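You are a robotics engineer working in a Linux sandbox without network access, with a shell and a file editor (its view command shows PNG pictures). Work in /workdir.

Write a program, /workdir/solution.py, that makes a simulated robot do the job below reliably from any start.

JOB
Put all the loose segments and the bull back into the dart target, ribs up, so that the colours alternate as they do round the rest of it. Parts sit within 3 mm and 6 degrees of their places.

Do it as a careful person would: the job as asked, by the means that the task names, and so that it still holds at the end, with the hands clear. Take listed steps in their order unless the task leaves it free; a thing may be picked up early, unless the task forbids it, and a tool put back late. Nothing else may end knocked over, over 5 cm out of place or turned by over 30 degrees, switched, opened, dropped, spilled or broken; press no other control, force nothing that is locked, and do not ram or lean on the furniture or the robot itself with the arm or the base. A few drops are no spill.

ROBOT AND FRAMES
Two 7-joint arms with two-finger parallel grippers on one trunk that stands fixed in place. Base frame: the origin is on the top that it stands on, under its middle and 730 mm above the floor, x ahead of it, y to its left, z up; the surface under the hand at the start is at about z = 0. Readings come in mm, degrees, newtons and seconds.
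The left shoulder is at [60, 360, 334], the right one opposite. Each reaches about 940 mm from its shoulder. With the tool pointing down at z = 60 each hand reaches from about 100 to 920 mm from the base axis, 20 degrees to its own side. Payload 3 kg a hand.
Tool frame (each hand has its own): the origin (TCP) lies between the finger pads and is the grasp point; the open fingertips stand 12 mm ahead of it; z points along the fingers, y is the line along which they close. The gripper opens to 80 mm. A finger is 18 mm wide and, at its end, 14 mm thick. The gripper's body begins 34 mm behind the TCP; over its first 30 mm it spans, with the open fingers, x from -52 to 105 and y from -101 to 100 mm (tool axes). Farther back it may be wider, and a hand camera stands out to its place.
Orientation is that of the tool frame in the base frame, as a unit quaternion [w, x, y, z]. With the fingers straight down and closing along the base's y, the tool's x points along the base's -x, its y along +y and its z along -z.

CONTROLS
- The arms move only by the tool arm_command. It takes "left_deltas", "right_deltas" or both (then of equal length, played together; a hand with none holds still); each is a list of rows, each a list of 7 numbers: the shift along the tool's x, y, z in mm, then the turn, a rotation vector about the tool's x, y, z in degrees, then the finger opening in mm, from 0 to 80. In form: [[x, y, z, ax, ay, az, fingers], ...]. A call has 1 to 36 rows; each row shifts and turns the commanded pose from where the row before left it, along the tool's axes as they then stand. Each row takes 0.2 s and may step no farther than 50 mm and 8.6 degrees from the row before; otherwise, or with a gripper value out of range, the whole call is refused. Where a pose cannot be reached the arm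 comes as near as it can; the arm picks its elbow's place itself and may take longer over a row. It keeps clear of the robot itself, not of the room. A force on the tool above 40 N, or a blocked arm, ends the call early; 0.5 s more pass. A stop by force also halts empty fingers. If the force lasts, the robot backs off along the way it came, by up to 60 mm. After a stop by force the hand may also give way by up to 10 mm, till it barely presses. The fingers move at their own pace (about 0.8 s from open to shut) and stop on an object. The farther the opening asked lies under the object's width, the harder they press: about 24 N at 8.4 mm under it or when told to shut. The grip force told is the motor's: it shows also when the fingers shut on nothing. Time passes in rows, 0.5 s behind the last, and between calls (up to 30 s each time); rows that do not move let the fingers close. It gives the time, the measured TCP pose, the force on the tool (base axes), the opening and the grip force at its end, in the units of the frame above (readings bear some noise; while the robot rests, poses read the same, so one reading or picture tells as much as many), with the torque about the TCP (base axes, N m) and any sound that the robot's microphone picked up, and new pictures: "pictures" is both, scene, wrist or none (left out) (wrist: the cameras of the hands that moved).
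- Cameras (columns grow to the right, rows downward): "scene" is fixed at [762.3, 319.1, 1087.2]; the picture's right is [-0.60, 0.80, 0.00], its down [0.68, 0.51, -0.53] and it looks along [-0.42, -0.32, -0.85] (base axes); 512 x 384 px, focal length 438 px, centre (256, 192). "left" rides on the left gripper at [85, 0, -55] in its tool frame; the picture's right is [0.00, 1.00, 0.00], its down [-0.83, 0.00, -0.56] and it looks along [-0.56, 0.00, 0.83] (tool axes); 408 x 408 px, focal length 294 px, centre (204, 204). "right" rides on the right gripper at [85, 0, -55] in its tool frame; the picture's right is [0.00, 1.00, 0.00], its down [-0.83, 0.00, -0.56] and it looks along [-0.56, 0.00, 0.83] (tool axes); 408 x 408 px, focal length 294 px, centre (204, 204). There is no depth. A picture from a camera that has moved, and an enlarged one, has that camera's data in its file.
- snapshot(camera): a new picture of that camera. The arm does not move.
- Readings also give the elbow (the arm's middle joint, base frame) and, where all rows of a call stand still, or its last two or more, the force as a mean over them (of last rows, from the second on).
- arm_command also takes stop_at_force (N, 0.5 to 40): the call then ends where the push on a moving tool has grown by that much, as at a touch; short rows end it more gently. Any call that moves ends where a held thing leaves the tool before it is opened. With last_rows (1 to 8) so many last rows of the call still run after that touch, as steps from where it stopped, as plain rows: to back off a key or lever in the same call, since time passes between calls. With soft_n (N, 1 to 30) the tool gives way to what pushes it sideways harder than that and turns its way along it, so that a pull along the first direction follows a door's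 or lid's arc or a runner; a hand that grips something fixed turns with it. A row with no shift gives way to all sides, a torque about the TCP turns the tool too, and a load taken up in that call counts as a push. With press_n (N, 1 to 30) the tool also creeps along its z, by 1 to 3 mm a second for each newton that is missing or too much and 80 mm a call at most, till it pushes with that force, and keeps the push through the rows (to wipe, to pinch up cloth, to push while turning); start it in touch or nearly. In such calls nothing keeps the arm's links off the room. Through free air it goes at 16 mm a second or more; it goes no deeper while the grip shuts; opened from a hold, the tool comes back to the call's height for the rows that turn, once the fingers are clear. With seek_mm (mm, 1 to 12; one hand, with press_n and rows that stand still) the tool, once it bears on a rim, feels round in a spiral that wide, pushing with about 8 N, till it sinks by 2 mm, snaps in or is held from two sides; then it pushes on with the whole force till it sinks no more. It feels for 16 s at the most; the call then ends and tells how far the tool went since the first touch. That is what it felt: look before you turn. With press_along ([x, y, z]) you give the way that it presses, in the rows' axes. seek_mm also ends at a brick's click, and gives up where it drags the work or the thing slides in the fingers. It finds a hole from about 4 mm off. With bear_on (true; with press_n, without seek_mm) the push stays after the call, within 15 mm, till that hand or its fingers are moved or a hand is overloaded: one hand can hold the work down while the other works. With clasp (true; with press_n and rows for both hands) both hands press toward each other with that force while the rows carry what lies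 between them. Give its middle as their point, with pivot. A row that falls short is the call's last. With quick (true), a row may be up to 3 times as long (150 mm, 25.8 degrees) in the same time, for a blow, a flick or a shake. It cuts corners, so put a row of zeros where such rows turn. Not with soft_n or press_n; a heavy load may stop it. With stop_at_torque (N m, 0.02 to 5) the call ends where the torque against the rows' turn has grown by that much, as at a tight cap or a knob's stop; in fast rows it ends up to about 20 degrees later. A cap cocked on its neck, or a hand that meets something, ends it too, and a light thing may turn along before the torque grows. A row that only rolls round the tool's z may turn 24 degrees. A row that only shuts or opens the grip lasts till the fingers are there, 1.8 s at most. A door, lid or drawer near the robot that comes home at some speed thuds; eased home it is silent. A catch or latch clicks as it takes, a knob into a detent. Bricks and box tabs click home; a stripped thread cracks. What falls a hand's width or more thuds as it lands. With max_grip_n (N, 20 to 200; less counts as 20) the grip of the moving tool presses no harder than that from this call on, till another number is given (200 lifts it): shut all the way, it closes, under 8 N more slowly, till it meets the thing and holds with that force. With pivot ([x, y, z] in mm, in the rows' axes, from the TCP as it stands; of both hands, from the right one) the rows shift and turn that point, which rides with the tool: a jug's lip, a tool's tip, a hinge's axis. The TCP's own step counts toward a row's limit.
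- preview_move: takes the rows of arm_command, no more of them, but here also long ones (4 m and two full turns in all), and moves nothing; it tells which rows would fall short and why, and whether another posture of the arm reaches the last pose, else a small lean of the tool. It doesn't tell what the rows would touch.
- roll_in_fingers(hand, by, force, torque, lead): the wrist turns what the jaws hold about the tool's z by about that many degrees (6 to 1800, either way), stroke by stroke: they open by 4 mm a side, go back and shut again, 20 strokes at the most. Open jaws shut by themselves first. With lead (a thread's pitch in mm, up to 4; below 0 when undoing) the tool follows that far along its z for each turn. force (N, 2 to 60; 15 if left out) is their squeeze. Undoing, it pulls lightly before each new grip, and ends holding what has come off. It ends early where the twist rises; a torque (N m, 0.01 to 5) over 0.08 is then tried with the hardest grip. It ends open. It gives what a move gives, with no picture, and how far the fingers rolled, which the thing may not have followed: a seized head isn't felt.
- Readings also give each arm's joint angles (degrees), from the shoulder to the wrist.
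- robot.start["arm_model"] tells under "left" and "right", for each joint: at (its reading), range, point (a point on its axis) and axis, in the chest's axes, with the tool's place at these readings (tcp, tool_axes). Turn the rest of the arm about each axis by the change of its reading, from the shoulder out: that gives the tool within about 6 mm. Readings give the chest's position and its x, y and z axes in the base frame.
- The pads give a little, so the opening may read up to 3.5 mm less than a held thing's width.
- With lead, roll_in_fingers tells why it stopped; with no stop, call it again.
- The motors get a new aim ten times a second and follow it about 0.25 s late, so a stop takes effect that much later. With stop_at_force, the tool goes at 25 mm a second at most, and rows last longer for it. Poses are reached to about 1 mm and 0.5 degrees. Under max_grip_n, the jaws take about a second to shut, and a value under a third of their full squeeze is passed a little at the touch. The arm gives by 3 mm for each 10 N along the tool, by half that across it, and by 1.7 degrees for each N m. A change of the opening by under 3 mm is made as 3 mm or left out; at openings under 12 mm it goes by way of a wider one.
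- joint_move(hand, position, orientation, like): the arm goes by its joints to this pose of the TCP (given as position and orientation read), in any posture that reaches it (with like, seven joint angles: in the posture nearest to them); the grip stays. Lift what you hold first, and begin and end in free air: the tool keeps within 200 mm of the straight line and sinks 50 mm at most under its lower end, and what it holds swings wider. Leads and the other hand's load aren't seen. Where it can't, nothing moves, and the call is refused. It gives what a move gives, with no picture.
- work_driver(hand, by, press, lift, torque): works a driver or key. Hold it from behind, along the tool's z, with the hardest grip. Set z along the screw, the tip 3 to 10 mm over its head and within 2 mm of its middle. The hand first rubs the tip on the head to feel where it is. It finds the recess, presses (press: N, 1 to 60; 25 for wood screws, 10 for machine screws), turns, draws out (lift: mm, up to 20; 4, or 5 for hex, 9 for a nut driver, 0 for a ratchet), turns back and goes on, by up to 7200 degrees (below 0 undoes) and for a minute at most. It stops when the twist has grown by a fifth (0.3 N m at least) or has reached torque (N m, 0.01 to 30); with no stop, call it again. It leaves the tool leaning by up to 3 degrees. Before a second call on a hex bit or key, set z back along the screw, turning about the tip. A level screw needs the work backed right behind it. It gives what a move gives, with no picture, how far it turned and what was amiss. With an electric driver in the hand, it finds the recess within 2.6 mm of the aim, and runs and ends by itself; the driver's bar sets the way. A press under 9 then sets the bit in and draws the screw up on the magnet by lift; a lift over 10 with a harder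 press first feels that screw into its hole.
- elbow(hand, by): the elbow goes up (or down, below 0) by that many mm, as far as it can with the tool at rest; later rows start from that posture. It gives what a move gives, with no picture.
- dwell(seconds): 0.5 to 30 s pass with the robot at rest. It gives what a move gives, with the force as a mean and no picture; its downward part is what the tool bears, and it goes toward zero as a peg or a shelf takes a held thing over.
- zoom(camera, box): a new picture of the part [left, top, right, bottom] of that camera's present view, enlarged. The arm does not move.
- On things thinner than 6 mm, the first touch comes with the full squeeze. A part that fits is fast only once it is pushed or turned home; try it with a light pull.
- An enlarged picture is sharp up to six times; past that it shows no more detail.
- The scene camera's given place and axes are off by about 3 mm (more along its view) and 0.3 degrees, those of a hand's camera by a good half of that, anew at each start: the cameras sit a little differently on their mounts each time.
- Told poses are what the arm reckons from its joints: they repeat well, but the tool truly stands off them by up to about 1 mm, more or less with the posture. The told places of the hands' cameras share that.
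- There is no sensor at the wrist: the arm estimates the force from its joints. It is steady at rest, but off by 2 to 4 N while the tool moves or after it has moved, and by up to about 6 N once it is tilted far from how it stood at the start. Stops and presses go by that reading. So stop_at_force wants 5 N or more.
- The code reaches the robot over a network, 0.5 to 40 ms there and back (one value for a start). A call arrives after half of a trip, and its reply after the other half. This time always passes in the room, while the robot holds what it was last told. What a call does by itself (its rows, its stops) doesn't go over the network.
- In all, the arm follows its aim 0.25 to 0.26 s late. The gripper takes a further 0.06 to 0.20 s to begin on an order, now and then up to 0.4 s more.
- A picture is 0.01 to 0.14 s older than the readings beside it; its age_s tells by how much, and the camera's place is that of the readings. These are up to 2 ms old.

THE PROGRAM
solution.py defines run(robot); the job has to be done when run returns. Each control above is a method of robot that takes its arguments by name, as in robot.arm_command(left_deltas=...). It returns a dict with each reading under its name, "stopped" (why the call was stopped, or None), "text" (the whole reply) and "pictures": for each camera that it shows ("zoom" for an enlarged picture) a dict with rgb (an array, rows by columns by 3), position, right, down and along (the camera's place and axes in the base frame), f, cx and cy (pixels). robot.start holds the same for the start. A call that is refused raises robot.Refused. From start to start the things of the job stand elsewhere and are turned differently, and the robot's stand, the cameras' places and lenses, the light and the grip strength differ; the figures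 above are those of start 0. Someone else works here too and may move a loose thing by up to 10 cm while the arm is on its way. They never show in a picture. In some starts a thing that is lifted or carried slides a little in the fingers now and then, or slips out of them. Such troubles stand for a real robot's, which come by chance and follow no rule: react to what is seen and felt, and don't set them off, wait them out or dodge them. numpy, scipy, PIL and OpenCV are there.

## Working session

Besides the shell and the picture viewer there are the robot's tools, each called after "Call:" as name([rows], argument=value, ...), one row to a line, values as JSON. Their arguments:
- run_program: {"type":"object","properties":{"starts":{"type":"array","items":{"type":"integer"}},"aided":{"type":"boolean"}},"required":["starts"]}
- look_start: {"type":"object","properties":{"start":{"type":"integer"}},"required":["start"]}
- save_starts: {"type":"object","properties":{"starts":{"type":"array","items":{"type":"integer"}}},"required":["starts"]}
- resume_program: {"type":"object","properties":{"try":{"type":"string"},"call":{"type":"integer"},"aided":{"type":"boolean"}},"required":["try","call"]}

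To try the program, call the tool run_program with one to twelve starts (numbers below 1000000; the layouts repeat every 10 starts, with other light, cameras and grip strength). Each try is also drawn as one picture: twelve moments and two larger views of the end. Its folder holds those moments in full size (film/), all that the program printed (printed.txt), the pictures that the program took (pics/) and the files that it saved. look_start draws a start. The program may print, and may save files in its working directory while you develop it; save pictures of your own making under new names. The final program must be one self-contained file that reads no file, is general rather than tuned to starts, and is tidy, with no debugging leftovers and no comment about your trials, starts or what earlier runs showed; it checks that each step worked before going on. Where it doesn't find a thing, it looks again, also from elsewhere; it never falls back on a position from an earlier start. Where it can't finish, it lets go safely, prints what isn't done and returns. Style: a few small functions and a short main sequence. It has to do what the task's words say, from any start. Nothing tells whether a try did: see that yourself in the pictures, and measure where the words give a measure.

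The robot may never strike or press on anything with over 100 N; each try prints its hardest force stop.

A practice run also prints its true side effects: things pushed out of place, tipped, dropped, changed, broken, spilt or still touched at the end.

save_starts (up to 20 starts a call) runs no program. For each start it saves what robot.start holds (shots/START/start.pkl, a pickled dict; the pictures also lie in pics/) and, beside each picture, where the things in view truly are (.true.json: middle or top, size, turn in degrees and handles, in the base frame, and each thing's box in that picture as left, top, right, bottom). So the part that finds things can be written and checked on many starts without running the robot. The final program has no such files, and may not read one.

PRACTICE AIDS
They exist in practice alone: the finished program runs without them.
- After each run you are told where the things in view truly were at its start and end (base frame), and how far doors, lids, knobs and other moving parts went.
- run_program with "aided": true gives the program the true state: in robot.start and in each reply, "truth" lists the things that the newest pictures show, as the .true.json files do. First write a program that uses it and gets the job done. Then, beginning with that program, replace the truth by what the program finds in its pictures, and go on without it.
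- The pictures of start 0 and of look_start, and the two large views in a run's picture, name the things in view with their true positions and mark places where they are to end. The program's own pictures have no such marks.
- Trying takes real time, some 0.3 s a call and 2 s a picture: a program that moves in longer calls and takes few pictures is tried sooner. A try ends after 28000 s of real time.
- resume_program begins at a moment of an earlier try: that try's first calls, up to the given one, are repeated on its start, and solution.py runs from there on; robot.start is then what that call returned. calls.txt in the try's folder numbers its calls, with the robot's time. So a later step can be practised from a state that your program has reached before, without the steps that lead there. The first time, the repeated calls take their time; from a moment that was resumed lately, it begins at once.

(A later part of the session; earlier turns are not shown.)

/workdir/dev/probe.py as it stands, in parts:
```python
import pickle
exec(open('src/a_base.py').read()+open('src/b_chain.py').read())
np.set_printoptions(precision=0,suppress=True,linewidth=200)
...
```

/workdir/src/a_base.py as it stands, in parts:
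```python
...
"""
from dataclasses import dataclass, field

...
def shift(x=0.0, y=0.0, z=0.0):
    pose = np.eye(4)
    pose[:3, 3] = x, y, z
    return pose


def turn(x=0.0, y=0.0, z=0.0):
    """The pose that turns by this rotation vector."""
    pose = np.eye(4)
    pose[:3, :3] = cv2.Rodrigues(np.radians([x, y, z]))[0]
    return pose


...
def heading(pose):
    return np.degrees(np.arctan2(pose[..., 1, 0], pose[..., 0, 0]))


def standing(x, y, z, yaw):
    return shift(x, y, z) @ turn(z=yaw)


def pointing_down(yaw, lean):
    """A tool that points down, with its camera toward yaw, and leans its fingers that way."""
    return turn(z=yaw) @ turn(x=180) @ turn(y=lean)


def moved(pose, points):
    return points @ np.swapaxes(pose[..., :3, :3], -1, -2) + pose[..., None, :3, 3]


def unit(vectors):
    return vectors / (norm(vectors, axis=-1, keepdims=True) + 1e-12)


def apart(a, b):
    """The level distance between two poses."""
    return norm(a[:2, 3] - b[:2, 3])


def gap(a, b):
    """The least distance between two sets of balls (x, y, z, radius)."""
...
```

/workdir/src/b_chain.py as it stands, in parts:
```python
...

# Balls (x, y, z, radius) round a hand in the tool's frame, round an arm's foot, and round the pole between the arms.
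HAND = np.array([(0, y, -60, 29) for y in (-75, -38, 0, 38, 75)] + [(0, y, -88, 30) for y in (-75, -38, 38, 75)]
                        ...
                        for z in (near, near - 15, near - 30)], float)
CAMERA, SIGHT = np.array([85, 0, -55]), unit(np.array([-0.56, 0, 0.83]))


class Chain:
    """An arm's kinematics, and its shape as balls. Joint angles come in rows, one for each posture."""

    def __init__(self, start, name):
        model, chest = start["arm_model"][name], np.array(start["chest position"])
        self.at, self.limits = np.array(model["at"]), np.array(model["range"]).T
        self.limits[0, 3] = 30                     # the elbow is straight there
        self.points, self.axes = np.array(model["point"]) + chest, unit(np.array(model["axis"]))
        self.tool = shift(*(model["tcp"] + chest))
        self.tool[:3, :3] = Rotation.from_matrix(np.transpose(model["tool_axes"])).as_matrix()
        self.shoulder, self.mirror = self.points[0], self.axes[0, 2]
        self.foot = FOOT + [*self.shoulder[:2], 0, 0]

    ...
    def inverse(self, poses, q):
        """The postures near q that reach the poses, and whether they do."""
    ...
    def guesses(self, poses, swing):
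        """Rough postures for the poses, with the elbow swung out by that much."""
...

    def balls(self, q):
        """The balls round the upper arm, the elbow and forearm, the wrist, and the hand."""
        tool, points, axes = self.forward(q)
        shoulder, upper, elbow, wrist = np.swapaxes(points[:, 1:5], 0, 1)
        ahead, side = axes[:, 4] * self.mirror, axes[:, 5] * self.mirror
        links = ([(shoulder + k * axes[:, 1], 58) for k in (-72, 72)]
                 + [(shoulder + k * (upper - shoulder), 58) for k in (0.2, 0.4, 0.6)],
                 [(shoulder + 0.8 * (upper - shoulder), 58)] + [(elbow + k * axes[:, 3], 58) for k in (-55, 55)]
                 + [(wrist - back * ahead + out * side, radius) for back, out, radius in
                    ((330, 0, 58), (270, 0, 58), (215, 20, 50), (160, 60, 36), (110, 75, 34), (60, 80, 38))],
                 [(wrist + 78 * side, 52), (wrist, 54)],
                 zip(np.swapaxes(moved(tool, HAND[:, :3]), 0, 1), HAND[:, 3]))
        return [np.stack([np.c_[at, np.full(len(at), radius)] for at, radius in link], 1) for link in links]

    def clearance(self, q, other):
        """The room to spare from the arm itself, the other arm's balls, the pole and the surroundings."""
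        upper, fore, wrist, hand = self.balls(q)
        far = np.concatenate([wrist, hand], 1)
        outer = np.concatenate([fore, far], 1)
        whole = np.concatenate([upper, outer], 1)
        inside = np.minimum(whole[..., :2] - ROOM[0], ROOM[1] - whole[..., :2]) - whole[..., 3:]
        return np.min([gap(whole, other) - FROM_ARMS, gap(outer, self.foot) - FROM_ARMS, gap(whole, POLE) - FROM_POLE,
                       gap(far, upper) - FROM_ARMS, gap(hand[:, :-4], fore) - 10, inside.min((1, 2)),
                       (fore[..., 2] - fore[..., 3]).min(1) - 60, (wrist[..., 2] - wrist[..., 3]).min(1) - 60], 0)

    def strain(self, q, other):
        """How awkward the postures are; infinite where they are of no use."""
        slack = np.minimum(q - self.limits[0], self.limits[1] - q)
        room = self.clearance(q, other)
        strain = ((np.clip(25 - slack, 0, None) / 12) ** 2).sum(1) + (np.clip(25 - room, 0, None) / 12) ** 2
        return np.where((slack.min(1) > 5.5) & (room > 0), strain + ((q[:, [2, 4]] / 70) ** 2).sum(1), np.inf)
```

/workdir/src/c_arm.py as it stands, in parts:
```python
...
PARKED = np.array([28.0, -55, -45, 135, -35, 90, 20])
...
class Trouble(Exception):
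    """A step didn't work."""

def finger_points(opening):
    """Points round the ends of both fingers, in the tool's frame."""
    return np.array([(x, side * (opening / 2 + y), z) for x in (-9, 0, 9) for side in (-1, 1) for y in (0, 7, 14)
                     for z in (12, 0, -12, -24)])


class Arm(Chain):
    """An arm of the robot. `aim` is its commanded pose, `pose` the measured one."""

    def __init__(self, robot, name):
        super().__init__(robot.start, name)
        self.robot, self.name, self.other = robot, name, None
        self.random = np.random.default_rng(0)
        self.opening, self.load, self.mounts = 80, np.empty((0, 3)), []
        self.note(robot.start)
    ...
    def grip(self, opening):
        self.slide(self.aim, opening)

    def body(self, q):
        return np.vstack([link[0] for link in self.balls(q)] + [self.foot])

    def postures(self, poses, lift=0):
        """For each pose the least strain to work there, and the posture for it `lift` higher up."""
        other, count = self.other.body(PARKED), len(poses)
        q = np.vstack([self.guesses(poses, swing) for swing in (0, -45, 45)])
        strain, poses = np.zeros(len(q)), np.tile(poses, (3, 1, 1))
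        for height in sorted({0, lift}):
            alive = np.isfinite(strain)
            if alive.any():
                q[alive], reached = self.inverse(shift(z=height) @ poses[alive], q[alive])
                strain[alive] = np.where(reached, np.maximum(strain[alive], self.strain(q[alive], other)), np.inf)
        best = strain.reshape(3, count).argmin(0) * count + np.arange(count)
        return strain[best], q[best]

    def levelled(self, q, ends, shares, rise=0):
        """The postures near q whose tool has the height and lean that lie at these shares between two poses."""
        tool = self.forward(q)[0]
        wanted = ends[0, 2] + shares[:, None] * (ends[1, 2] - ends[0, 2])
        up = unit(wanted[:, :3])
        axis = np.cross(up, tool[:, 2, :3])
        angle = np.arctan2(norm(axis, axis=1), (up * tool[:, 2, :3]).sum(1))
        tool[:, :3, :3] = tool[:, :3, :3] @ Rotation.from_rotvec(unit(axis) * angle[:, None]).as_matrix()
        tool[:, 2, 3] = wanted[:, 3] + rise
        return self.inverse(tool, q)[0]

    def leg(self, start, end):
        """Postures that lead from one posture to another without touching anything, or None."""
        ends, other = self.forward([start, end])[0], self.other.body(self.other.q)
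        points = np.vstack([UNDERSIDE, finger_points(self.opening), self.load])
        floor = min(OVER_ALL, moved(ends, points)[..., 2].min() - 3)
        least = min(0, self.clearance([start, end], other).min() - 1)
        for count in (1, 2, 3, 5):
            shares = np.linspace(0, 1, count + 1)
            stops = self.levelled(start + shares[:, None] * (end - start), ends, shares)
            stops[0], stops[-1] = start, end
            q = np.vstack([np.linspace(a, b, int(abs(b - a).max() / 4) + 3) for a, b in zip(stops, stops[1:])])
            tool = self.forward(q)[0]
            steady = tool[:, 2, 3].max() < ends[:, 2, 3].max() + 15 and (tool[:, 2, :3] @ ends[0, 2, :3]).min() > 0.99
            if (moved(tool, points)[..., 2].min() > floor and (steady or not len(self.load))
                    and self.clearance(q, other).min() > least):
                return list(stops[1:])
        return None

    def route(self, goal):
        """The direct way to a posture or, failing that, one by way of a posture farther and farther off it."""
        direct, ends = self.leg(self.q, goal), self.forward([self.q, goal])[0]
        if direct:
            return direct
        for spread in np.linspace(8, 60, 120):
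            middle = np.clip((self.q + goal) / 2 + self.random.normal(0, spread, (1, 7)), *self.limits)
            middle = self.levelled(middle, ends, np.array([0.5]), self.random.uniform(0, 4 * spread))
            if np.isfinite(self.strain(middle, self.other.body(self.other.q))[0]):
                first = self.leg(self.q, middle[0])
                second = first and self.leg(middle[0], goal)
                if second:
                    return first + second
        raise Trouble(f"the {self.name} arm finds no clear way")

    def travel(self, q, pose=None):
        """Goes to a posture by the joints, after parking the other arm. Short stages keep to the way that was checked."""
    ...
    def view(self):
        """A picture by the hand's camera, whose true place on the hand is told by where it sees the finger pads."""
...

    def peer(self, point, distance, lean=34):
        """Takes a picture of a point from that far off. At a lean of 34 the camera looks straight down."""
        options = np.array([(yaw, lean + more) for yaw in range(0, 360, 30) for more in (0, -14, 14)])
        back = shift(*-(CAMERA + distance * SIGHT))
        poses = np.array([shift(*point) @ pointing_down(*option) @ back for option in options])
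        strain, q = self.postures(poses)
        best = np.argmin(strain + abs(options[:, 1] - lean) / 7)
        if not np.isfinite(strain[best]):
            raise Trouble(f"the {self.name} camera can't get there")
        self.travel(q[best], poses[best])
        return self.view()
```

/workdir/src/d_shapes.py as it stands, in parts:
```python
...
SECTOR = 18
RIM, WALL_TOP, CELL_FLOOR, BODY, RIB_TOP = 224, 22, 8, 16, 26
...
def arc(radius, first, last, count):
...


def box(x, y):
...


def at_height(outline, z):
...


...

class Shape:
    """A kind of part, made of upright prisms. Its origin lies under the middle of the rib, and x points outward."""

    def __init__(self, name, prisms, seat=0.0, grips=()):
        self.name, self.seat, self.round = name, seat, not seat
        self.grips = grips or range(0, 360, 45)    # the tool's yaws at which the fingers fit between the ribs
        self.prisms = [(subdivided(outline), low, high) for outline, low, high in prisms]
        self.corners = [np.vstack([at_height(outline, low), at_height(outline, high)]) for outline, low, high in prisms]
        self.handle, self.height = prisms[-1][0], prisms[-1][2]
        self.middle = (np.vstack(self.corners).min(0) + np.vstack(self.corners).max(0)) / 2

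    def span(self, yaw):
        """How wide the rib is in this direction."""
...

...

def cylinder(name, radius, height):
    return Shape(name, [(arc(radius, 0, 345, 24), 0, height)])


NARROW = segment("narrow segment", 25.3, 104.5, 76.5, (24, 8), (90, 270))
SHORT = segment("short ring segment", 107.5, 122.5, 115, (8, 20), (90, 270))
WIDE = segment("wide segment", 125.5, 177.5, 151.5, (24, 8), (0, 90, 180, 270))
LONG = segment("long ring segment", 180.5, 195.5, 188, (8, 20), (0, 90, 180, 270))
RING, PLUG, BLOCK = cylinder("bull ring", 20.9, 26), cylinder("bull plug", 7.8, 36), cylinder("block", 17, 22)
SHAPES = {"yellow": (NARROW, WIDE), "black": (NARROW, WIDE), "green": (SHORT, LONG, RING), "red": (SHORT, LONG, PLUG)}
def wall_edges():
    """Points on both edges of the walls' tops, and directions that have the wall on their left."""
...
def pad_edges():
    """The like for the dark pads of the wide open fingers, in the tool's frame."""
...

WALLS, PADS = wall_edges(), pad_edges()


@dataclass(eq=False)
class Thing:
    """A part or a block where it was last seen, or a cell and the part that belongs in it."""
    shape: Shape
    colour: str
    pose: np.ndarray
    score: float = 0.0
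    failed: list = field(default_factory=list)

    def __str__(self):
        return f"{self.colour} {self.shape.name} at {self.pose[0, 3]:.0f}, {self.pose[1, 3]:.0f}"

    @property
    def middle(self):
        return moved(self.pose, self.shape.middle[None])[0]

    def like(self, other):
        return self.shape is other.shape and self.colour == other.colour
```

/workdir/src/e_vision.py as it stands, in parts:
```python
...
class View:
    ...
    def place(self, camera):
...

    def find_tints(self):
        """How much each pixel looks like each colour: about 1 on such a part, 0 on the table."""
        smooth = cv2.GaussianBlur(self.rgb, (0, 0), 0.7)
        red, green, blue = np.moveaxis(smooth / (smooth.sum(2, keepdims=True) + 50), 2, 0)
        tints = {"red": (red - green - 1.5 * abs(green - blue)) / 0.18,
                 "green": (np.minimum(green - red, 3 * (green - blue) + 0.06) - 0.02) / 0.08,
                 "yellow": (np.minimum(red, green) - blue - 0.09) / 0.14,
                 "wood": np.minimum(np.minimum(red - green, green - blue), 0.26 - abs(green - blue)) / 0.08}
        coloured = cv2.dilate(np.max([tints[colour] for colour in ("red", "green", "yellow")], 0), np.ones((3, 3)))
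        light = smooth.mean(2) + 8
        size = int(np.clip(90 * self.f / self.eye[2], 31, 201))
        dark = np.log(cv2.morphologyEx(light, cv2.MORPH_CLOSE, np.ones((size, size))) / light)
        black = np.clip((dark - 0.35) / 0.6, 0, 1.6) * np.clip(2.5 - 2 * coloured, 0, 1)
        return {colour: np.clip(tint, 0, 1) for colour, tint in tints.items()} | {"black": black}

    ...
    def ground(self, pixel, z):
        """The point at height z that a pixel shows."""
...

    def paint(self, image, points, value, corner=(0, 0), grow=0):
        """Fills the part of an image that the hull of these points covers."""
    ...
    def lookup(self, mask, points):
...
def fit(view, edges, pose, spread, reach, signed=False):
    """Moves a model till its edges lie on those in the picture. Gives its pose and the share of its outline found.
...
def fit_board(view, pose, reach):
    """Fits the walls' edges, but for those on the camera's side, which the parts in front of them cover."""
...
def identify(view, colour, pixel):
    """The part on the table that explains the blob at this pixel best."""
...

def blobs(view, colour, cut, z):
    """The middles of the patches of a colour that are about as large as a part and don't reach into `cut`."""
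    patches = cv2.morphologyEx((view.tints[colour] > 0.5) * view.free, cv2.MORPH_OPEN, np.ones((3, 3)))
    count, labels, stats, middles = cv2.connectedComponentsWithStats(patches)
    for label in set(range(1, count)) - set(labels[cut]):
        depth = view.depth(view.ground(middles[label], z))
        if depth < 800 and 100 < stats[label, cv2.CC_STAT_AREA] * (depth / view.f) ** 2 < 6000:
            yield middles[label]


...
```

View /workdir/pics/a.png

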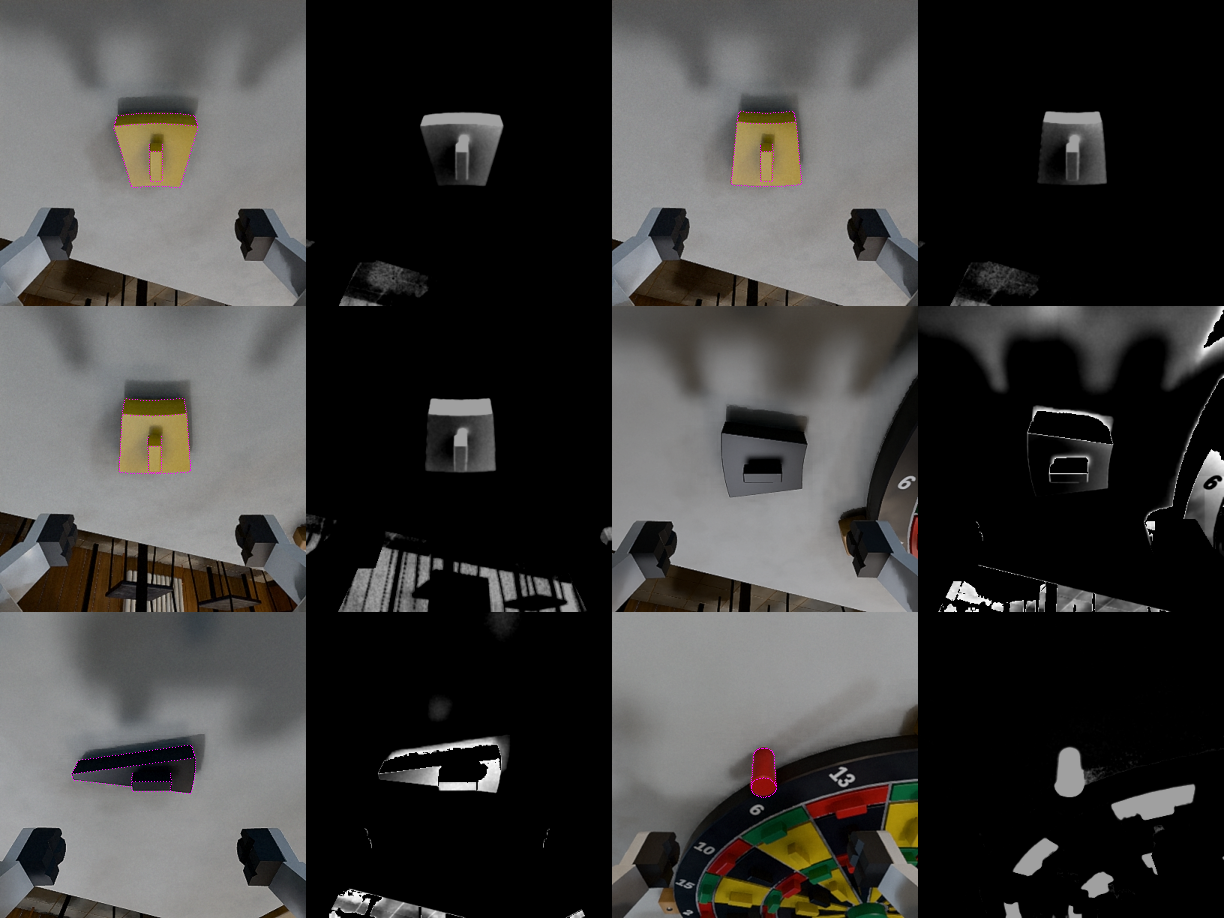

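```bash
cd /workdir; cp -r src dev/src_v1; python - <<'E'
import re
p='src/b_chain.py'; s=open(p).read()
a=s.index('# Balls (x'); b=s.index('CAMERA, SIGHT')
s=s[:a]+'''# Balls (x, y, z, radius) round a hand in the tool's frame, round the left arm's foot, and round the pole between the arms.
HAND = np.array([(0, y, z, 29) for y in (-75, -38, 0, 38, 75) for z in (-60, -88)] + [(0, y, -50, 17) for y in (-84, 84)]
                + [(x, y, z, 4) for x, z in ((-48, -49), (-48, -72), (101, -66), (101, -85)) for y in (-11, 11)]
                + [(80, 0, -70, 18), (50, 0, -75, 14), (-32, 0, -60, 18)]
                + [(0, y, -125, 28) for y in (-68, 68)] + [(0, 0, -z, 48) for z in (120, 160, 200, 245)], float)
FOOT = np.array([(x, -6, z, 62) for x in (4.5, -65) for z in range(15, 150, 26)]
                + [(0, 0, z, 57) for z in (185, 230, 280, 334)], float)
POLE = np.array([(0, 0, 15, 70), (0, 0, 45, 68)] + [(x, 0, 105, 33) for x in (-80, -45, -10, 25, 60)]
                + [(16 - 0.2 * z, 0, z, 23) for z in range(150, 900, 30)], float)
FROM_ARMS, FROM_POLE = 41, 9
ROOM = np.array([(-330, -830), (900, 900)])      # the arms keep between these corners
# Points on the side of the gripper's body and camera that may come near the table, and round the shut fingers.
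UNDERSIDE = np.array([(x, y, z) for x in (-24, 24) for y in range(-100, 101, 12) for z in (-36, -62)]
                     + [(x, y, z) for x, z in ((-52, -45), (-52, -70), (45, -62), (60, -62), (75, -56), (88, -52),
                                               (105, -62), (105, -80)) for y in (-14, 0, 14)], float)
FINGERS = np.array([(x, y, z) for x in (-9, 0, 9) for y in (-14, -7, -0.1, 0.1, 7, 14) for z in (12, 0, -12, -24)])
'''+s[b:]
s=s.replace('''CAMERA, SIGHT = np.array([85, 0, -55]), unit(np.array([-0.56, 0, 0.83]))
''','''CAMERA, SIGHT = np.array([85, 0, -55]), unit(np.array([-0.56, 0, 0.83]))


def finger_points(opening):
    return FINGERS + np.multiply.outer(opening, np.sign(FINGERS) * [0, 0.5, 0])


def hand_balls(tools, opening):
    """The balls round the fingertips and the hand at these poses of the tool."""
    opening = np.broadcast_to(opening, len(tools))[:, None, None]
    tips = np.array([(0, -6, 5, 9), (0, 6, 5, 9)]) + opening * [(0, -0.5, 0, 0), (0, 0.5, 0, 0)]
    balls = np.concatenate([tips, np.tile(HAND, (len(tools), 1, 1))], 1)
    return np.concatenate([moved(tools, balls[..., :3]), balls[..., 3:]], 2)
''')
s=s.replace("self.foot = FOOT + [*self.shoulder[:2], 0, 0]","self.foot = FOOT * [1, np.sign(self.shoulder[1]), 1, 1] + [*self.shoulder[:2], 0, 0]")
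s=s.replace("def balls(self, q):","def balls(self, q, opening):")
s=s.replace('''                 [(wrist + 78 * side, 52), (wrist, 54)],
                 zip(np.swapaxes(moved(tool, HAND[:, :3]), 0, 1), HAND[:, 3]))
        return [np.stack([np.c_[at, np.full(len(at), radius)] for at, radius in link], 1) for link in links]''','''                 [(wrist + 78 * side, 52), (wrist, 54)])
        links = [np.stack([np.c_[at, np.full(len(at), radius)] for at, radius in link], 1) for link in links]
        return *links, hand_balls(tool, opening)''')
s=s.replace("def clearance(self, q, other):","def clearance(self, q, opening, other):").replace("hand = self.balls(q)","hand = self.balls(q, opening)")
s=s.replace("def strain(self, q, other):","def strain(self, q, opening, other):").replace("room = self.clearance(q, other)","room = self.clearance(q, opening, other)")
open(p,'w').write(s)

p='src/c_arm.py'; s=open(p).read()
a=s.index('def finger_points'); b=s.index('class Arm')
s=s[:a]+s[b:]
s=s.replace("self.balls(q)] + [self.foot]","self.balls(q, 80)] + [self.foot]")
a=s.index('    def postures'); b=s.index('    def levelled')
s=s[:a]+'''    def postures(self, poses, opening=80, lift=0):
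        """For each pose the least strain to work there, and the posture for it `lift` higher up."""
        other, count, swings = self.other.body(PARKED), len(poses), (0, -45, 45, -90, 90)
        q = np.vstack([self.guesses(poses, swing) for swing in swings])
        strain, poses, opening = np.zeros(len(q)), np.tile(poses, (len(swings), 1, 1)), np.resize(opening, len(q))
        for height in sorted({0, lift}):
            alive = np.isfinite(strain)
            if alive.any():
                q[alive], reached = self.inverse(shift(z=height) @ poses[alive], q[alive])
                worst = np.maximum(strain[alive], self.strain(q[alive], opening[alive], other))
                strain[alive] = np.where(reached, worst, np.inf)
        best = strain.reshape(-1, count).argmin(0) * count + np.arange(count)
        return strain[best], q[best]

'''+s[b:]
s=s.replace("self.clearance([start, end], other)","self.clearance([start, end], self.opening, other)").replace("self.clearance(q, other).min()","self.clearance(q, self.opening, other).min()")
s=s.replace("self.strain(middle, self.other.body","self.strain(middle, self.opening, self.other.body")
s=s.replace("steady = tool[:, 2, 3].max() < ends[:, 2, 3].max() + 15 and (tool[:, 2, :3] @ ends[0, 2, :3]).min() > 0.99",
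"leaning = angle(tool[:, None, 2, :3], ends[:, 2, :3]).sum(1)\n            steady = tool[:, 2, 3].max() < ends[:, 2, 3].max() + 15 and leaning.max() < leaning[0] + 16")
s=s.replace('''        axis = np.cross(up, tool[:, 2, :3])
        angle = np.arctan2(norm(axis, axis=1), (up * tool[:, 2, :3]).sum(1))
        tool[:, :3, :3] = tool[:, :3, :3] @ Rotation.from_rotvec(unit(axis) * angle[:, None]).as_matrix()''','''        turns = unit(np.cross(up, tool[:, 2, :3])) * angle(up, tool[:, 2, :3])[:, None]
        tool[:, :3, :3] = tool[:, :3, :3] @ Rotation.from_rotvec(turns, degrees=True).as_matrix()''')
a=s.index('    def peer')
s=s[:a]+'''    def peer(self, point, offset):
        """Takes a picture of a point from about that far off it."""
        poses = np.array([pointing_down(yaw, lean) for yaw in range(0, 360, 20) for lean in range(-6, 75, 10)])
        askew = angle(poses[:, :3, :3] @ SIGHT, -np.array(offset))
        poses = shift(*point) @ poses[askew < 22] @ shift(*-(CAMERA + norm(offset) * SIGHT))
        strain, q = self.postures(poses)
        best = np.argmin(strain + askew[askew < 22] / 6)
        if not np.isfinite(strain[best]):
            raise Trouble(f"the {self.name} camera can't get there")
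        self.travel(q[best], poses[best])
        if self.opening < 80:
            self.grip(80)
        return self.view()


'''
open(p,'w').write(s)

p='src/a_base.py'; s=open(p).read()
s=s.replace('''def apart(a, b):''','''def angle(a, b):
    return np.degrees(np.arccos(np.clip((unit(a) * unit(b)).sum(-1), -1, 1)))


def apart(a, b):''')
open(p,'w').write(s)
E
grep -n "angle\b" src/*.py | grep -v "def angle" | cut -c1-150
```

```text
src/c_arm.py:84:        turns = unit(np.cross(up, tool[:, 2, :3])) * angle(up, tool[:, 2, :3])[:, None]
src/c_arm.py:101:            leaning = angle(tool[:, None, 2, :3], ends[:, 2, :3]).sum(1)
src/c_arm.py:156:        askew = angle(poses[:, :3, :3] @ SIGHT, -np.array(offset))
src/d_shapes.py:92:    turns = np.array([turn(z=angle) for angle in range(0, 360, SECTOR)])
src/e_vision.py:136:    return standing(x[best], y[best], 0, np.angle(match[best], deg=True) / 10), abs(match[best])
```

```bash
cd /workdir; python - <<'E'
p='src/a_base.py'; s=open(p).read()
s=s.replace('''    pose = np.eye(4)
    pose[:3, 3] = x, y, z
    return pose
''','''    pose = np.tile(np.eye(4), (*np.broadcast(x, y, z).shape, 1, 1))
    pose[..., 0, 3], pose[..., 1, 3], pose[..., 2, 3] = x, y, z
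    return pose
''',1)
s=s.replace('''    pose = np.eye(4)
    pose[:3, :3] = cv2.Rodrigues(np.radians([x, y, z]))[0]
    return pose
''','''    vectors = np.stack(np.broadcast_arrays(x, y, z), -1).astype(float)
    pose = shift(0 * vectors[..., 0])
    turns = Rotation.from_rotvec(vectors.reshape(-1, 3), degrees=True)
    pose[..., :3, :3] = turns.as_matrix().reshape(*vectors.shape, 3)
    return pose
''',1)
s=s.replace("from dataclasses import","from copy import copy\nfrom dataclasses import")
open(p,'w').write(s)

p='src/d_shapes.py'; s=open(p).read()
s=s.replace('''class Shape:''','''def skin(outline, low, high):
    """Points 2 mm apart on a prism, each followed by its outward normal."""
    ahead, grid = np.roll(outline, -1, 0), np.mgrid[-59:60:2, -29:30:2].reshape(2, -1).T
    outward = np.cross(at_height(unit(ahead - outline), 0), [0, 0, 1])
    cap = grid[[cv2.pointPolygonTest(np.float32(outline), point, False) > 0 for point in grid.tolist()]]
    return np.vstack([np.c_[at_height((outline + ahead) / 2, z), outward] for z in range(low + 1, high, 2)]
                     + [np.c_[at_height(cap, z), at_height(0 * cap, side)] for z, side in ((low, -1), (high, 1))])


class Shape:''')
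s=s.replace("def __init__(self, name, prisms, seat=0.0, grips=()):","def __init__(self, name, prisms, seat=0.0, grips=(), bore=0):")
s=s.replace('''        self.middle = (np.vstack(self.corners).min(0) + np.vstack(self.corners).max(0)) / 2
''','''        points = np.vstack([skin(*prism) for prism in self.prisms])
        joint = (points[:, 2] == BODY) & (abs(points[:, :2]) < self.handle.max(0)).all(1)
        self.skin, self.normals = np.hsplit(points[~joint & (norm(points[:, :2], axis=1) > bore)], 2)
        self.middle = (self.skin.min(0) + self.skin.max(0)) / 2
''')
s=s.replace('''def cylinder(name, radius, height):
    return Shape(name, [(arc(radius, 0, 345, 24), 0, height)])''','''def cylinder(name, radius, height, bore=0):
    return Shape(name, [(arc(radius, 0, 345, 24), 0, height)], bore=bore)''')
s=s.replace('cylinder("bull ring", 20.9, 26)','cylinder("bull ring", 20.9, 26, 11)')
s=s.replace("np.array([turn(z=angle) for angle in range(0, 360, SECTOR)])","turn(z=np.arange(0, 360, SECTOR))")
a=s.index('@dataclass(eq=False)')
s=s[:a]+'''@dataclass(eq=False)
class Thing:
    """A part or a block where it was last seen, or a cell and the part that belongs in it."""
    shape: Shape
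    colour: str
    pose: np.ndarray
    score: float = 0.0                             # how clearly it was seen
    put_off: int = 0
    failed: list = field(default_factory=list)     # the tool's axes in the grasps that didn't work

    def __str__(self):
        return f"{self.colour} {self.shape.name} at {self.pose[0, 3]:.0f}, {self.pose[1, 3]:.0f}"

    @property
    def middle(self):
        return moved(self.pose, self.shape.middle[None])[0]

    @property
    def stands(self):
        """Whether it's upright on the table."""
        return self.pose[2, 2] > 0.999 and self.pose[2, 3] < 1

    def like(self, other):
        return self.shape is other.shape and self.colour == other.colour


'''
open(p,'w').write(s)

p='src/e_vision.py'; s=open(p).read()
s=s.replace('''"yellow": (np.minimum(red, green) - blue - 0.09) / 0.14,''','''"yellow": (green - blue - abs(red - green) - 0.04) / 0.07,''')
a=s.index('def blobs')
s=s[:a]+'''def refit(view, part):
    """Corrects the pose of a standing part by its edges, which glare doesn't hide, and tells whether it's there."""
    shape, middle = part.shape, shift(*part.shape.middle)
    guesses = part.pose @ middle @ turn(z=[0] if shape.round else [0, 90, 180, 270]) @ inv(middle)
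    pose, found = max((fit(view, shape.edges, guess, (3, 3, 1, 0.3, 0.3, 8), reach) for guess in guesses for reach in (3, 7)),
                      key=lambda result: result[1])
    if found > 0.5:
        part.pose = standing(*pose[:2, 3], 0, heading(pose))
    return found > 0.5


def blobs(view, image, z, cut=None):
    """The middles of the patches in an image that are about as large as a part and don't reach into `cut`."""
    patches = cv2.morphologyEx((image > 0.5) * view.free, cv2.MORPH_OPEN, np.ones((3, 3)))
    count, labels, stats, middles = cv2.connectedComponentsWithStats(patches)
    for label in set(range(1, count)) - set([] if cut is None else labels[cut]):
        depth = view.depth(view.ground(middles[label], z))
        if depth < 800 and 100 < stats[label, cv2.CC_STAT_AREA] * (depth / view.f) ** 2 < 6000:
            yield middles[label]


def things_on_table(view, board):
    """The loose parts that a view shows standing whole, and the blocks round the board."""
    cut = cv2.erode(view.free, np.ones((3, 3)), borderValue=0) == 0
    view = copy(view)
    view.free = view.paint(view.free.copy(), moved(board, DISC), 0, grow=2)
    blocks = [Thing(BLOCK, "wood", shift(*view.ground(pixel, 18)[:2]), 1) for pixel in blobs(view, view.tints["wood"], 18, cut)]
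    parts = [identify(view, colour, pixel) for colour in SHAPES for pixel in blobs(view, view.tints[colour], 13, cut)]
    return ([block for block in blocks if apart(block.pose, board) < RIM + 25]
            + [part for part in parts if part and part.score > 0.25 and apart(part.pose, board) > RIM + 3])


def sectors(board):
    """The cells of each sector from the inside out, and last those of the bull."""
    floor = board @ shift(z=CELL_FLOOR)
    return [[Thing(shape, colour, floor @ turn(z=number * SECTOR) @ shift(shape.seat))
             for shape, colour in zip((NARROW, SHORT, WIDE, LONG), 2 * (("yellow", "green"), ("black", "red"))[number % 2])]
            for number in range(360 // SECTOR)] + [[Thing(RING, "green", floor), Thing(PLUG, "red", floor)]]


def looks_empty(view, cell):
    points = cell.shape.corners[0] * [0.8, 0.8, 0] + [0, 0, BODY]
    return view.lookup(view.tints[cell.colour], moved(cell.pose, points)).mean() < 0.3


def evidence(view, colour, board, things):
    """For each pixel, whether a part of that colour lies over what is known: 1 yes, -1 no, 0 can't be told."""
    known = copy(view)
    seen, found = fit_board(view, board, 5)
    if found > 0.3:
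        known.place(board @ inv(seen) @ view.camera)
    names = ["pale", *SHAPES, "wood"]
    expected = known.paint(np.zeros_like(view.free), moved(board, DISC), names.index("black"), grow=1)
    for wall in moved(board, WALL_TOPS):
        known.paint(expected, wall, 0)
    prisms = [(moved(thing.pose, corners), thing) for thing in things for corners in thing.shape.corners]
    for corners, thing in sorted(prisms, key=lambda prism: (prism[0][:, 2].max().round(), -known.depth(prism[0][0]))):
        loose = apart(thing.pose, board) > RIM
        corners[:, 2] = np.maximum(corners[:, 2], 0 if loose else WALL_TOP)
        if known.depth(corners).min() > 30:
            known.paint(expected, corners, names.index(thing.colour), grow=(5 if loose else 1) * (thing.colour == colour))
    tint = view.tints[colour]
    if colour == "black":                          # under glare a black part shows by hiding the colours behind it
        coloured = np.max([view.tints[name] for name in SHAPES if name != colour], 0)
        tint = np.where((expected > 0) & (expected <= len(SHAPES)), 1 - np.minimum(2 * coloured, 1), np.minimum(tint, 1))
    return (2 * tint - 1) * (expected != names.index(colour)) * view.free


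def support(views, images, shape, poses, count):
    """The mean over the views of what these images sum to inside the part's silhouette, in square mm."""
    step, total = max(1, len(shape.skin) // count), 0
    chosen = np.random.default_rng(0).permutation(len(shape.skin))[::step]
    points = moved(poses, shape.skin[chosen])
    for view, image in zip(views, images):
        toward = unit(moved(inv(poses), view.eye[None])[:, 0] - shape.middle)
        total += (view.lookup(image, points) * np.maximum(toward @ shape.normals[chosen].T, 0)).sum(1)
    return 4 * step * total / len(views)


def locate(views, images, shape, point):
    """The pose near a point in which a part explains most of the evidence, however it lies, and how well it does."""
    def blurred(sigma):
        return [cv2.GaussianBlur(image, (0, 0), sigma * view.f / view.depth(point)) for view, image in zip(views, images)]

    random = np.random.default_rng(0)
    grid = np.mgrid[-60:61:3, -60:61:3, 8:50:3].reshape(3, -1).T.reshape(41, -1, 3) + [*point[:2], 0]
    votes = sum(view.lookup(image, grid) for view, image in zip(views, blurred(6)))
    poses = shift(*np.tile(grid.reshape(-1, 3)[votes.argmax()], (3000, 1)).T)
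    poses = poses @ turn(*Rotation.random(len(poses), random).as_rotvec(degrees=True).T)
    for spread in np.geomspace(7, 0.4, 16):
        steps = random.normal(0, spread, (6, 4000 // len(poses), len(poses)))
        steps[:, 0] = 0
        trials = (shift(*steps[:3]) @ poses @ turn(*2.5 * steps[3:])).reshape(-1, 4, 4)
        scores = support(views, blurred(0.4 + spread / 3), shape, trials @ shift(*-shape.middle), 200 if spread > 2 else 500)
        best = scores.reshape(-1, len(poses)).argmax(0) * len(poses) + np.arange(len(poses))
        poses = trials[best[np.argsort(-scores[best])[:max(len(poses) // 2, 16)]]]
    pose = poses[:1] @ shift(*-shape.middle)
    agreed, telling = (support(views, maps, shape, pose, 9999)[0] for maps in (images, np.abs(images)))
    return pose[0], agreed / (telling + 30)


'''
open(p,'w').write(s)

p='src/d_shapes.py'; s=open(p).read()
s=s.replace('''WALLS, PADS = wall_edges(), pad_edges()
''','''def wall_tops():
    """The corners of short pieces of the walls' tops."""
    pieces = [np.vstack([arc(radius - half, first, first + 6, 2), arc(radius + half, first, first + 6, 2)])
              for radius, half in ROUND_WALLS for first in (-9, -3, 3)]
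    pieces = [at_height(piece, WALL_TOP) for piece in pieces] + [moved(turn(z=SECTOR / 2), at_height(box(174, 2) + [110, 0], WALL_TOP))]
    return moved(turn(z=np.arange(0, 360, SECTOR)), np.vstack(pieces)).reshape(-1, 4, 3)


WALLS, WALL_TOPS, PADS = wall_edges(), wall_tops(), pad_edges()
DISC = np.vstack([at_height(arc(RIM, 0, 355, 72), z) for z in (0, WALL_TOP)])
''')
open(p,'w').write(s)
E
cat > src/f_plan.py <<'E'
# ---------------------------------------------------------------- planning

LIFT = 48                                          # a part is carried this far over where it stands
UP = shift(z=LIFT)
LEANS, STEEP_LEANS = (0, 13, 26, -13, -21), np.array([-41, -33, -23, -12, 0, 13, 26, 39, 50, 57, 64])
FAIR = 10                                          # a move that costs more is a tight or a shaky one


@dataclass
class Grasp:
    """A way to hold a part. Its poses are the tool's, in the frame of the part or of the place that it goes to."""
    take: np.ndarray                               # before the fingers shut
    hold: np.ndarray                               # once they have centred the part
    put: np.ndarray
    width: float
    opening: float
    cost: float


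@dataclass
class Move:
    """A part's way to a cell, or to a spot on the table from which it can be taken to one."""
    cost: float
    arm: Arm
    part: Thing
    grasp: Grasp
    goal: Thing
    postures: tuple                                # over the part and over the goal


class Relief:
    """How high things stand on the table, with some room round them."""

    def __init__(self, board, things):
        heights = np.zeros((ROOM[1] - ROOM[0])[::-1], np.uint8)
        cv2.circle(heights, (board[:2, 3] - ROOM[0]).astype(int).tolist(), RIM, WALL_TOP + 1, -1)
        points = np.vstack([moved(thing.pose, thing.shape.skin) for thing in things])
        np.maximum.at(heights, self.index(points), points[:, 2].clip(0).round().astype(np.uint8))
        self.heights = cv2.dilate(heights, cv2.getStructuringElement(cv2.MORPH_ELLIPSE, (9, 9)))

    @staticmethod
    def index(points):
        x, y = np.moveaxis((np.clip(points[..., :2], ROOM[0], ROOM[1] - 1) - ROOM[0]).round().astype(int), -1, 0)
        return y, x

    def room(self, poses, points):
        """For each pose the least height of its points over what stands there."""
        points = moved(poses, points)
        return (points[..., 2] - self.heights[self.index(points)]).min(-1)

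    def admits(self, tools, opening):
        return (self.room(tools, UNDERSIDE) > 2.5) & (self.room(tools, finger_points(opening)) > 0.5)


def top_grasps(shape):
    """The grasps by the top that fit between the ribs on the board, with the fingertips just clear of the body."""
    grasps = []
    for yaw in shape.grips:
        for lean in LEANS:
            corner, width = 9 * np.sign(lean), shape.span(yaw + 90)
            tool = (turn(z=yaw) @ shift(corner * (abs(lean) / 45 - 1), 0, shape.height - 9) @ pointing_down(0, lean)
                    @ shift(corner, 0, -12))
            grasps.append(Grasp(tool, tool, tool, width, width + 12, abs(lean) / 13))
    return grasps


def pinches(part, yaw, lean):
    """The poses of a tool, so turned, at which both pads lie on the part, its widths there, and the lesser areas."""
    points, tool = moved(part.pose, part.shape.skin), pointing_down(yaw, lean)
    tips = np.arange(points[:, 2].min() + 2, points[:, 2].max() - 2, 3)
    ahead, height = np.meshgrid(np.arange(-44, 45, 4), tips - moved(tool, FINGERS)[:, 2].min())
    tools = standing(*part.middle[:2], 0, yaw) @ shift(ahead.ravel(), 0, height.ravel()) @ pointing_down(0, lean)
    x, y, z = np.float32(points @ tool[:3, :3]).T[:, None] - np.float32(tools[:, :3, 3] @ tool[:3, :3]).T[..., None]
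    between, facing = (abs(x) < 9) & (z < 11), part.shape.normals @ part.pose[:3, :3].T @ tool[:3, 1]
    ends = [np.where(between, side * y, -99).max(1) for side in (1, -1)]
    area = np.min([(between & (z > -6) & (side * y > end[:, None] - 3)) @ np.clip((side * facing - 0.88) / 0.03, 0, 4)
                   for side, end in zip((1, -1), ends)], 0)
    good = (area > 18) & (ends[0] + ends[1] < 68)
    return (tools @ shift(y=(ends[0] - ends[1]) / 2))[good], (ends[0] + ends[1])[good], area[good]


def righting(shape, hold):
    """For each hold, how the tool stands in the frame of a spot to leave the part as upright as it can, and the cost."""
    tools = pointing_down(0, STEEP_LEANS)
    parts = tools @ inv(hold)[:, None]
    rest = -moved(parts, np.vstack(shape.corners))[..., 2].min(-1)
    height = np.maximum(rest, 2.6 - moved(tools, np.vstack([UNDERSIDE, FINGERS]))[..., 2].min(-1) - 1.6)
    up = abs(parts[..., 2, 2]) if shape.round else parts[..., 2, 2]
    cost = np.degrees(np.arccos(np.clip(up, -1, 1))) / 4 + (height - rest) / 2 + abs(STEEP_LEANS) / 26
    best = np.arange(len(hold)), cost.argmin(1)
    spots = standing(*parts[best][:, :2, 3].T, -height[best], heading(parts[best]))
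    return inv(spots) @ tools[best[1]], cost[best]


def any_grasps(part, relief, feet):
    """For each turn of the tool the best grasp of a part, however it lies. Near the robot the hand may stand off to one side."""
    grasps = []
    for yaw in heading(part.pose) + np.arange(0, 360, 15):
        for lean in STEEP_LEANS:
            tools, width, area = (np.concatenate([column] * 3) for column in pinches(part, yaw, lean))
            side = np.repeat([0, 1, -1], len(tools) // 3)
            takes, opening = tools @ shift(y=side * (34 - width / 2)), np.where(side, 80, width + 12)
            good = relief.admits(takes, opening) & ((side == 0) | part.stands)
            if good.any():
                takes, tools, opening, side, width, area = (a[good] for a in (takes, tools, opening, side, width, area))
                balls = np.concatenate([hand_balls(lift @ takes, opening) for lift in (shift(), UP)], 1)
                room = np.minimum(gap(balls, feet) - FROM_ARMS, gap(balls, POLE) - FROM_POLE)
                puts, cost = righting(part.shape, inv(part.pose) @ tools)
                cost += 120 / area + norm(tools[:, :2, 3] - part.middle[:2], axis=1) / 12 + 4 * abs(side) + abs(lean) / 26
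                best = np.argmin(np.where(room > 0, cost + crowding(room), np.inf))
                grasps.append(Grasp(*inv(part.pose) @ [takes[best], tools[best]], puts[best], width[best], opening[best], cost[best]))
    return grasps


def reach(arm, things, grasps, tool, relief=None):
    """For each thing and grasp the strain of the arm to "take" or to "put" there, and its posture over the thing."""
    tools = np.array([thing.pose for thing in things])[:, None] @ [getattr(grasp, tool) for grasp in grasps]
    opening = np.tile([grasp.opening if tool == "take" else grasp.width + 7 for grasp in grasps], (len(things), 1))
    free = norm(tools[..., :2, 3] - arm.shoulder[:2], axis=-1) < 900
    if relief:
        free &= relief.admits(tools, opening)
    strain, q = np.full(free.shape, np.inf), np.zeros((*free.shape, 7))
    if free.any():
        strain[free], q[free] = arm.postures(tools[free], opening[free], LIFT)
    return strain, q


def cheapest(moves):
    return min((move for move in moves if move and np.isfinite(move.cost)), key=lambda move: move.cost, default=None)


def arm_move(arm, part, grasps, goals, reliefs, onward=0):
    """An arm's easiest move of a part to one of the goals. `onward` says how hard it is to go on from each."""
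    strain, above = reach(arm, [part], grasps, "take", reliefs[0])
    strain = strain[0] + [grasp.cost + FAIR * sum(norm(axes - (part.pose @ grasp.take)[:3, :3]) < 0.4 for axes in part.failed)
                          for grasp in grasps]
    usable = [index for index in np.argsort(strain)[:8 if reliefs[1] else None] if np.isfinite(strain[index])]
    if not usable:
        return None
    more, q = reach(arm, goals, [grasps[index] for index in usable], "put", reliefs[1])
    total = strain[usable] + (more.T + onward).T
    goal, best = np.unravel_index(total.argmin(), total.shape)
    return Move(total[goal, best], arm, part, grasps[usable[best]], goals[goal], (above[0, usable[best]], q[goal, best]))


def direct_move(arms, part, cells, relief):
    return cheapest(arm_move(arm, part, top_grasps(part.shape), cells, (relief, None)) for arm in arms)


def relay_move(arms, part, cells, reliefs, spots):
    """A move, with any grasp, to a spot from which one of the arms can take the part to a cell."""
    shape, tops = part.shape, top_grasps(part.shape)
    spots = [Thing(shape, part.colour, pose) for spot in spots for pose in standing(*spot, 0, np.arange(0, 360, 30))
             if reliefs[1].room(pose, shape.skin * [1.2, 1.2, 1]) >= 0]
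    onward = np.full(len(spots), np.inf)
    for arm in arms:
        last = reach(arm, cells, tops, "put")[0].min(0) + [grasp.cost for grasp in tops]
        best = [index for index in np.argsort(last)[:4] if np.isfinite(last[index])]
        if best and spots:
            first = reach(arm, spots, [tops[index] for index in best], "take", reliefs[1])[0]
            onward = np.minimum(onward, (first + last[best]).min(1))
    onward += [(apart(spot.pose, part.pose) + apart(spot.pose, cells[0].pose)) / 300 for spot in spots]
    good = np.flatnonzero(np.isfinite(onward))
    grasps = any_grasps(part, reliefs[0], np.vstack([arm.foot for arm in arms]))
    return cheapest(arm_move(arm, part, grasps, [spots[index] for index in good], reliefs, onward[good])
                    for arm in arms if grasps and len(good))


E
python - <<'E'
p='/workdir/src/b_chain.py'; s=open(p).read()
s=s.replace('''class Chain:''','''def crowding(room):
    return (np.clip(25 - room, 0, None) / 12) ** 2


class Chain:''')
s=s.replace('''        strain = ((np.clip(25 - slack, 0, None) / 12) ** 2).sum(1) + (np.clip(25 - room, 0, None) / 12) ** 2
        return np.where((slack.min(1) > 5.5) & (room > 0), strain + ((q[:, [2, 4]] / 70) ** 2).sum(1), np.inf)''','''        strain = crowding(slack).sum(1) + crowding(room) + ((q[:, [2, 4]] / 70) ** 2).sum(1)
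        return np.where((slack.min(1) > 5.5) & (room > 0), strain, np.inf)''')
open(p,'w').write(s)
p='/workdir/src/f_plan.py'; s=open(p).read()
s=s.replace("height = np.maximum(rest, 2.6 - moved(tools, np.vstack([UNDERSIDE, FINGERS]))[..., 2].min(-1) - 1.6)","least = np.maximum(3 - moved(tools, UNDERSIDE)[..., 2].min(-1), 1 - moved(tools, FINGERS)[..., 2].min(-1))\n    height = np.maximum(rest, least)")
open(p,'w').write(s)
E
```

```text
(no output)
```

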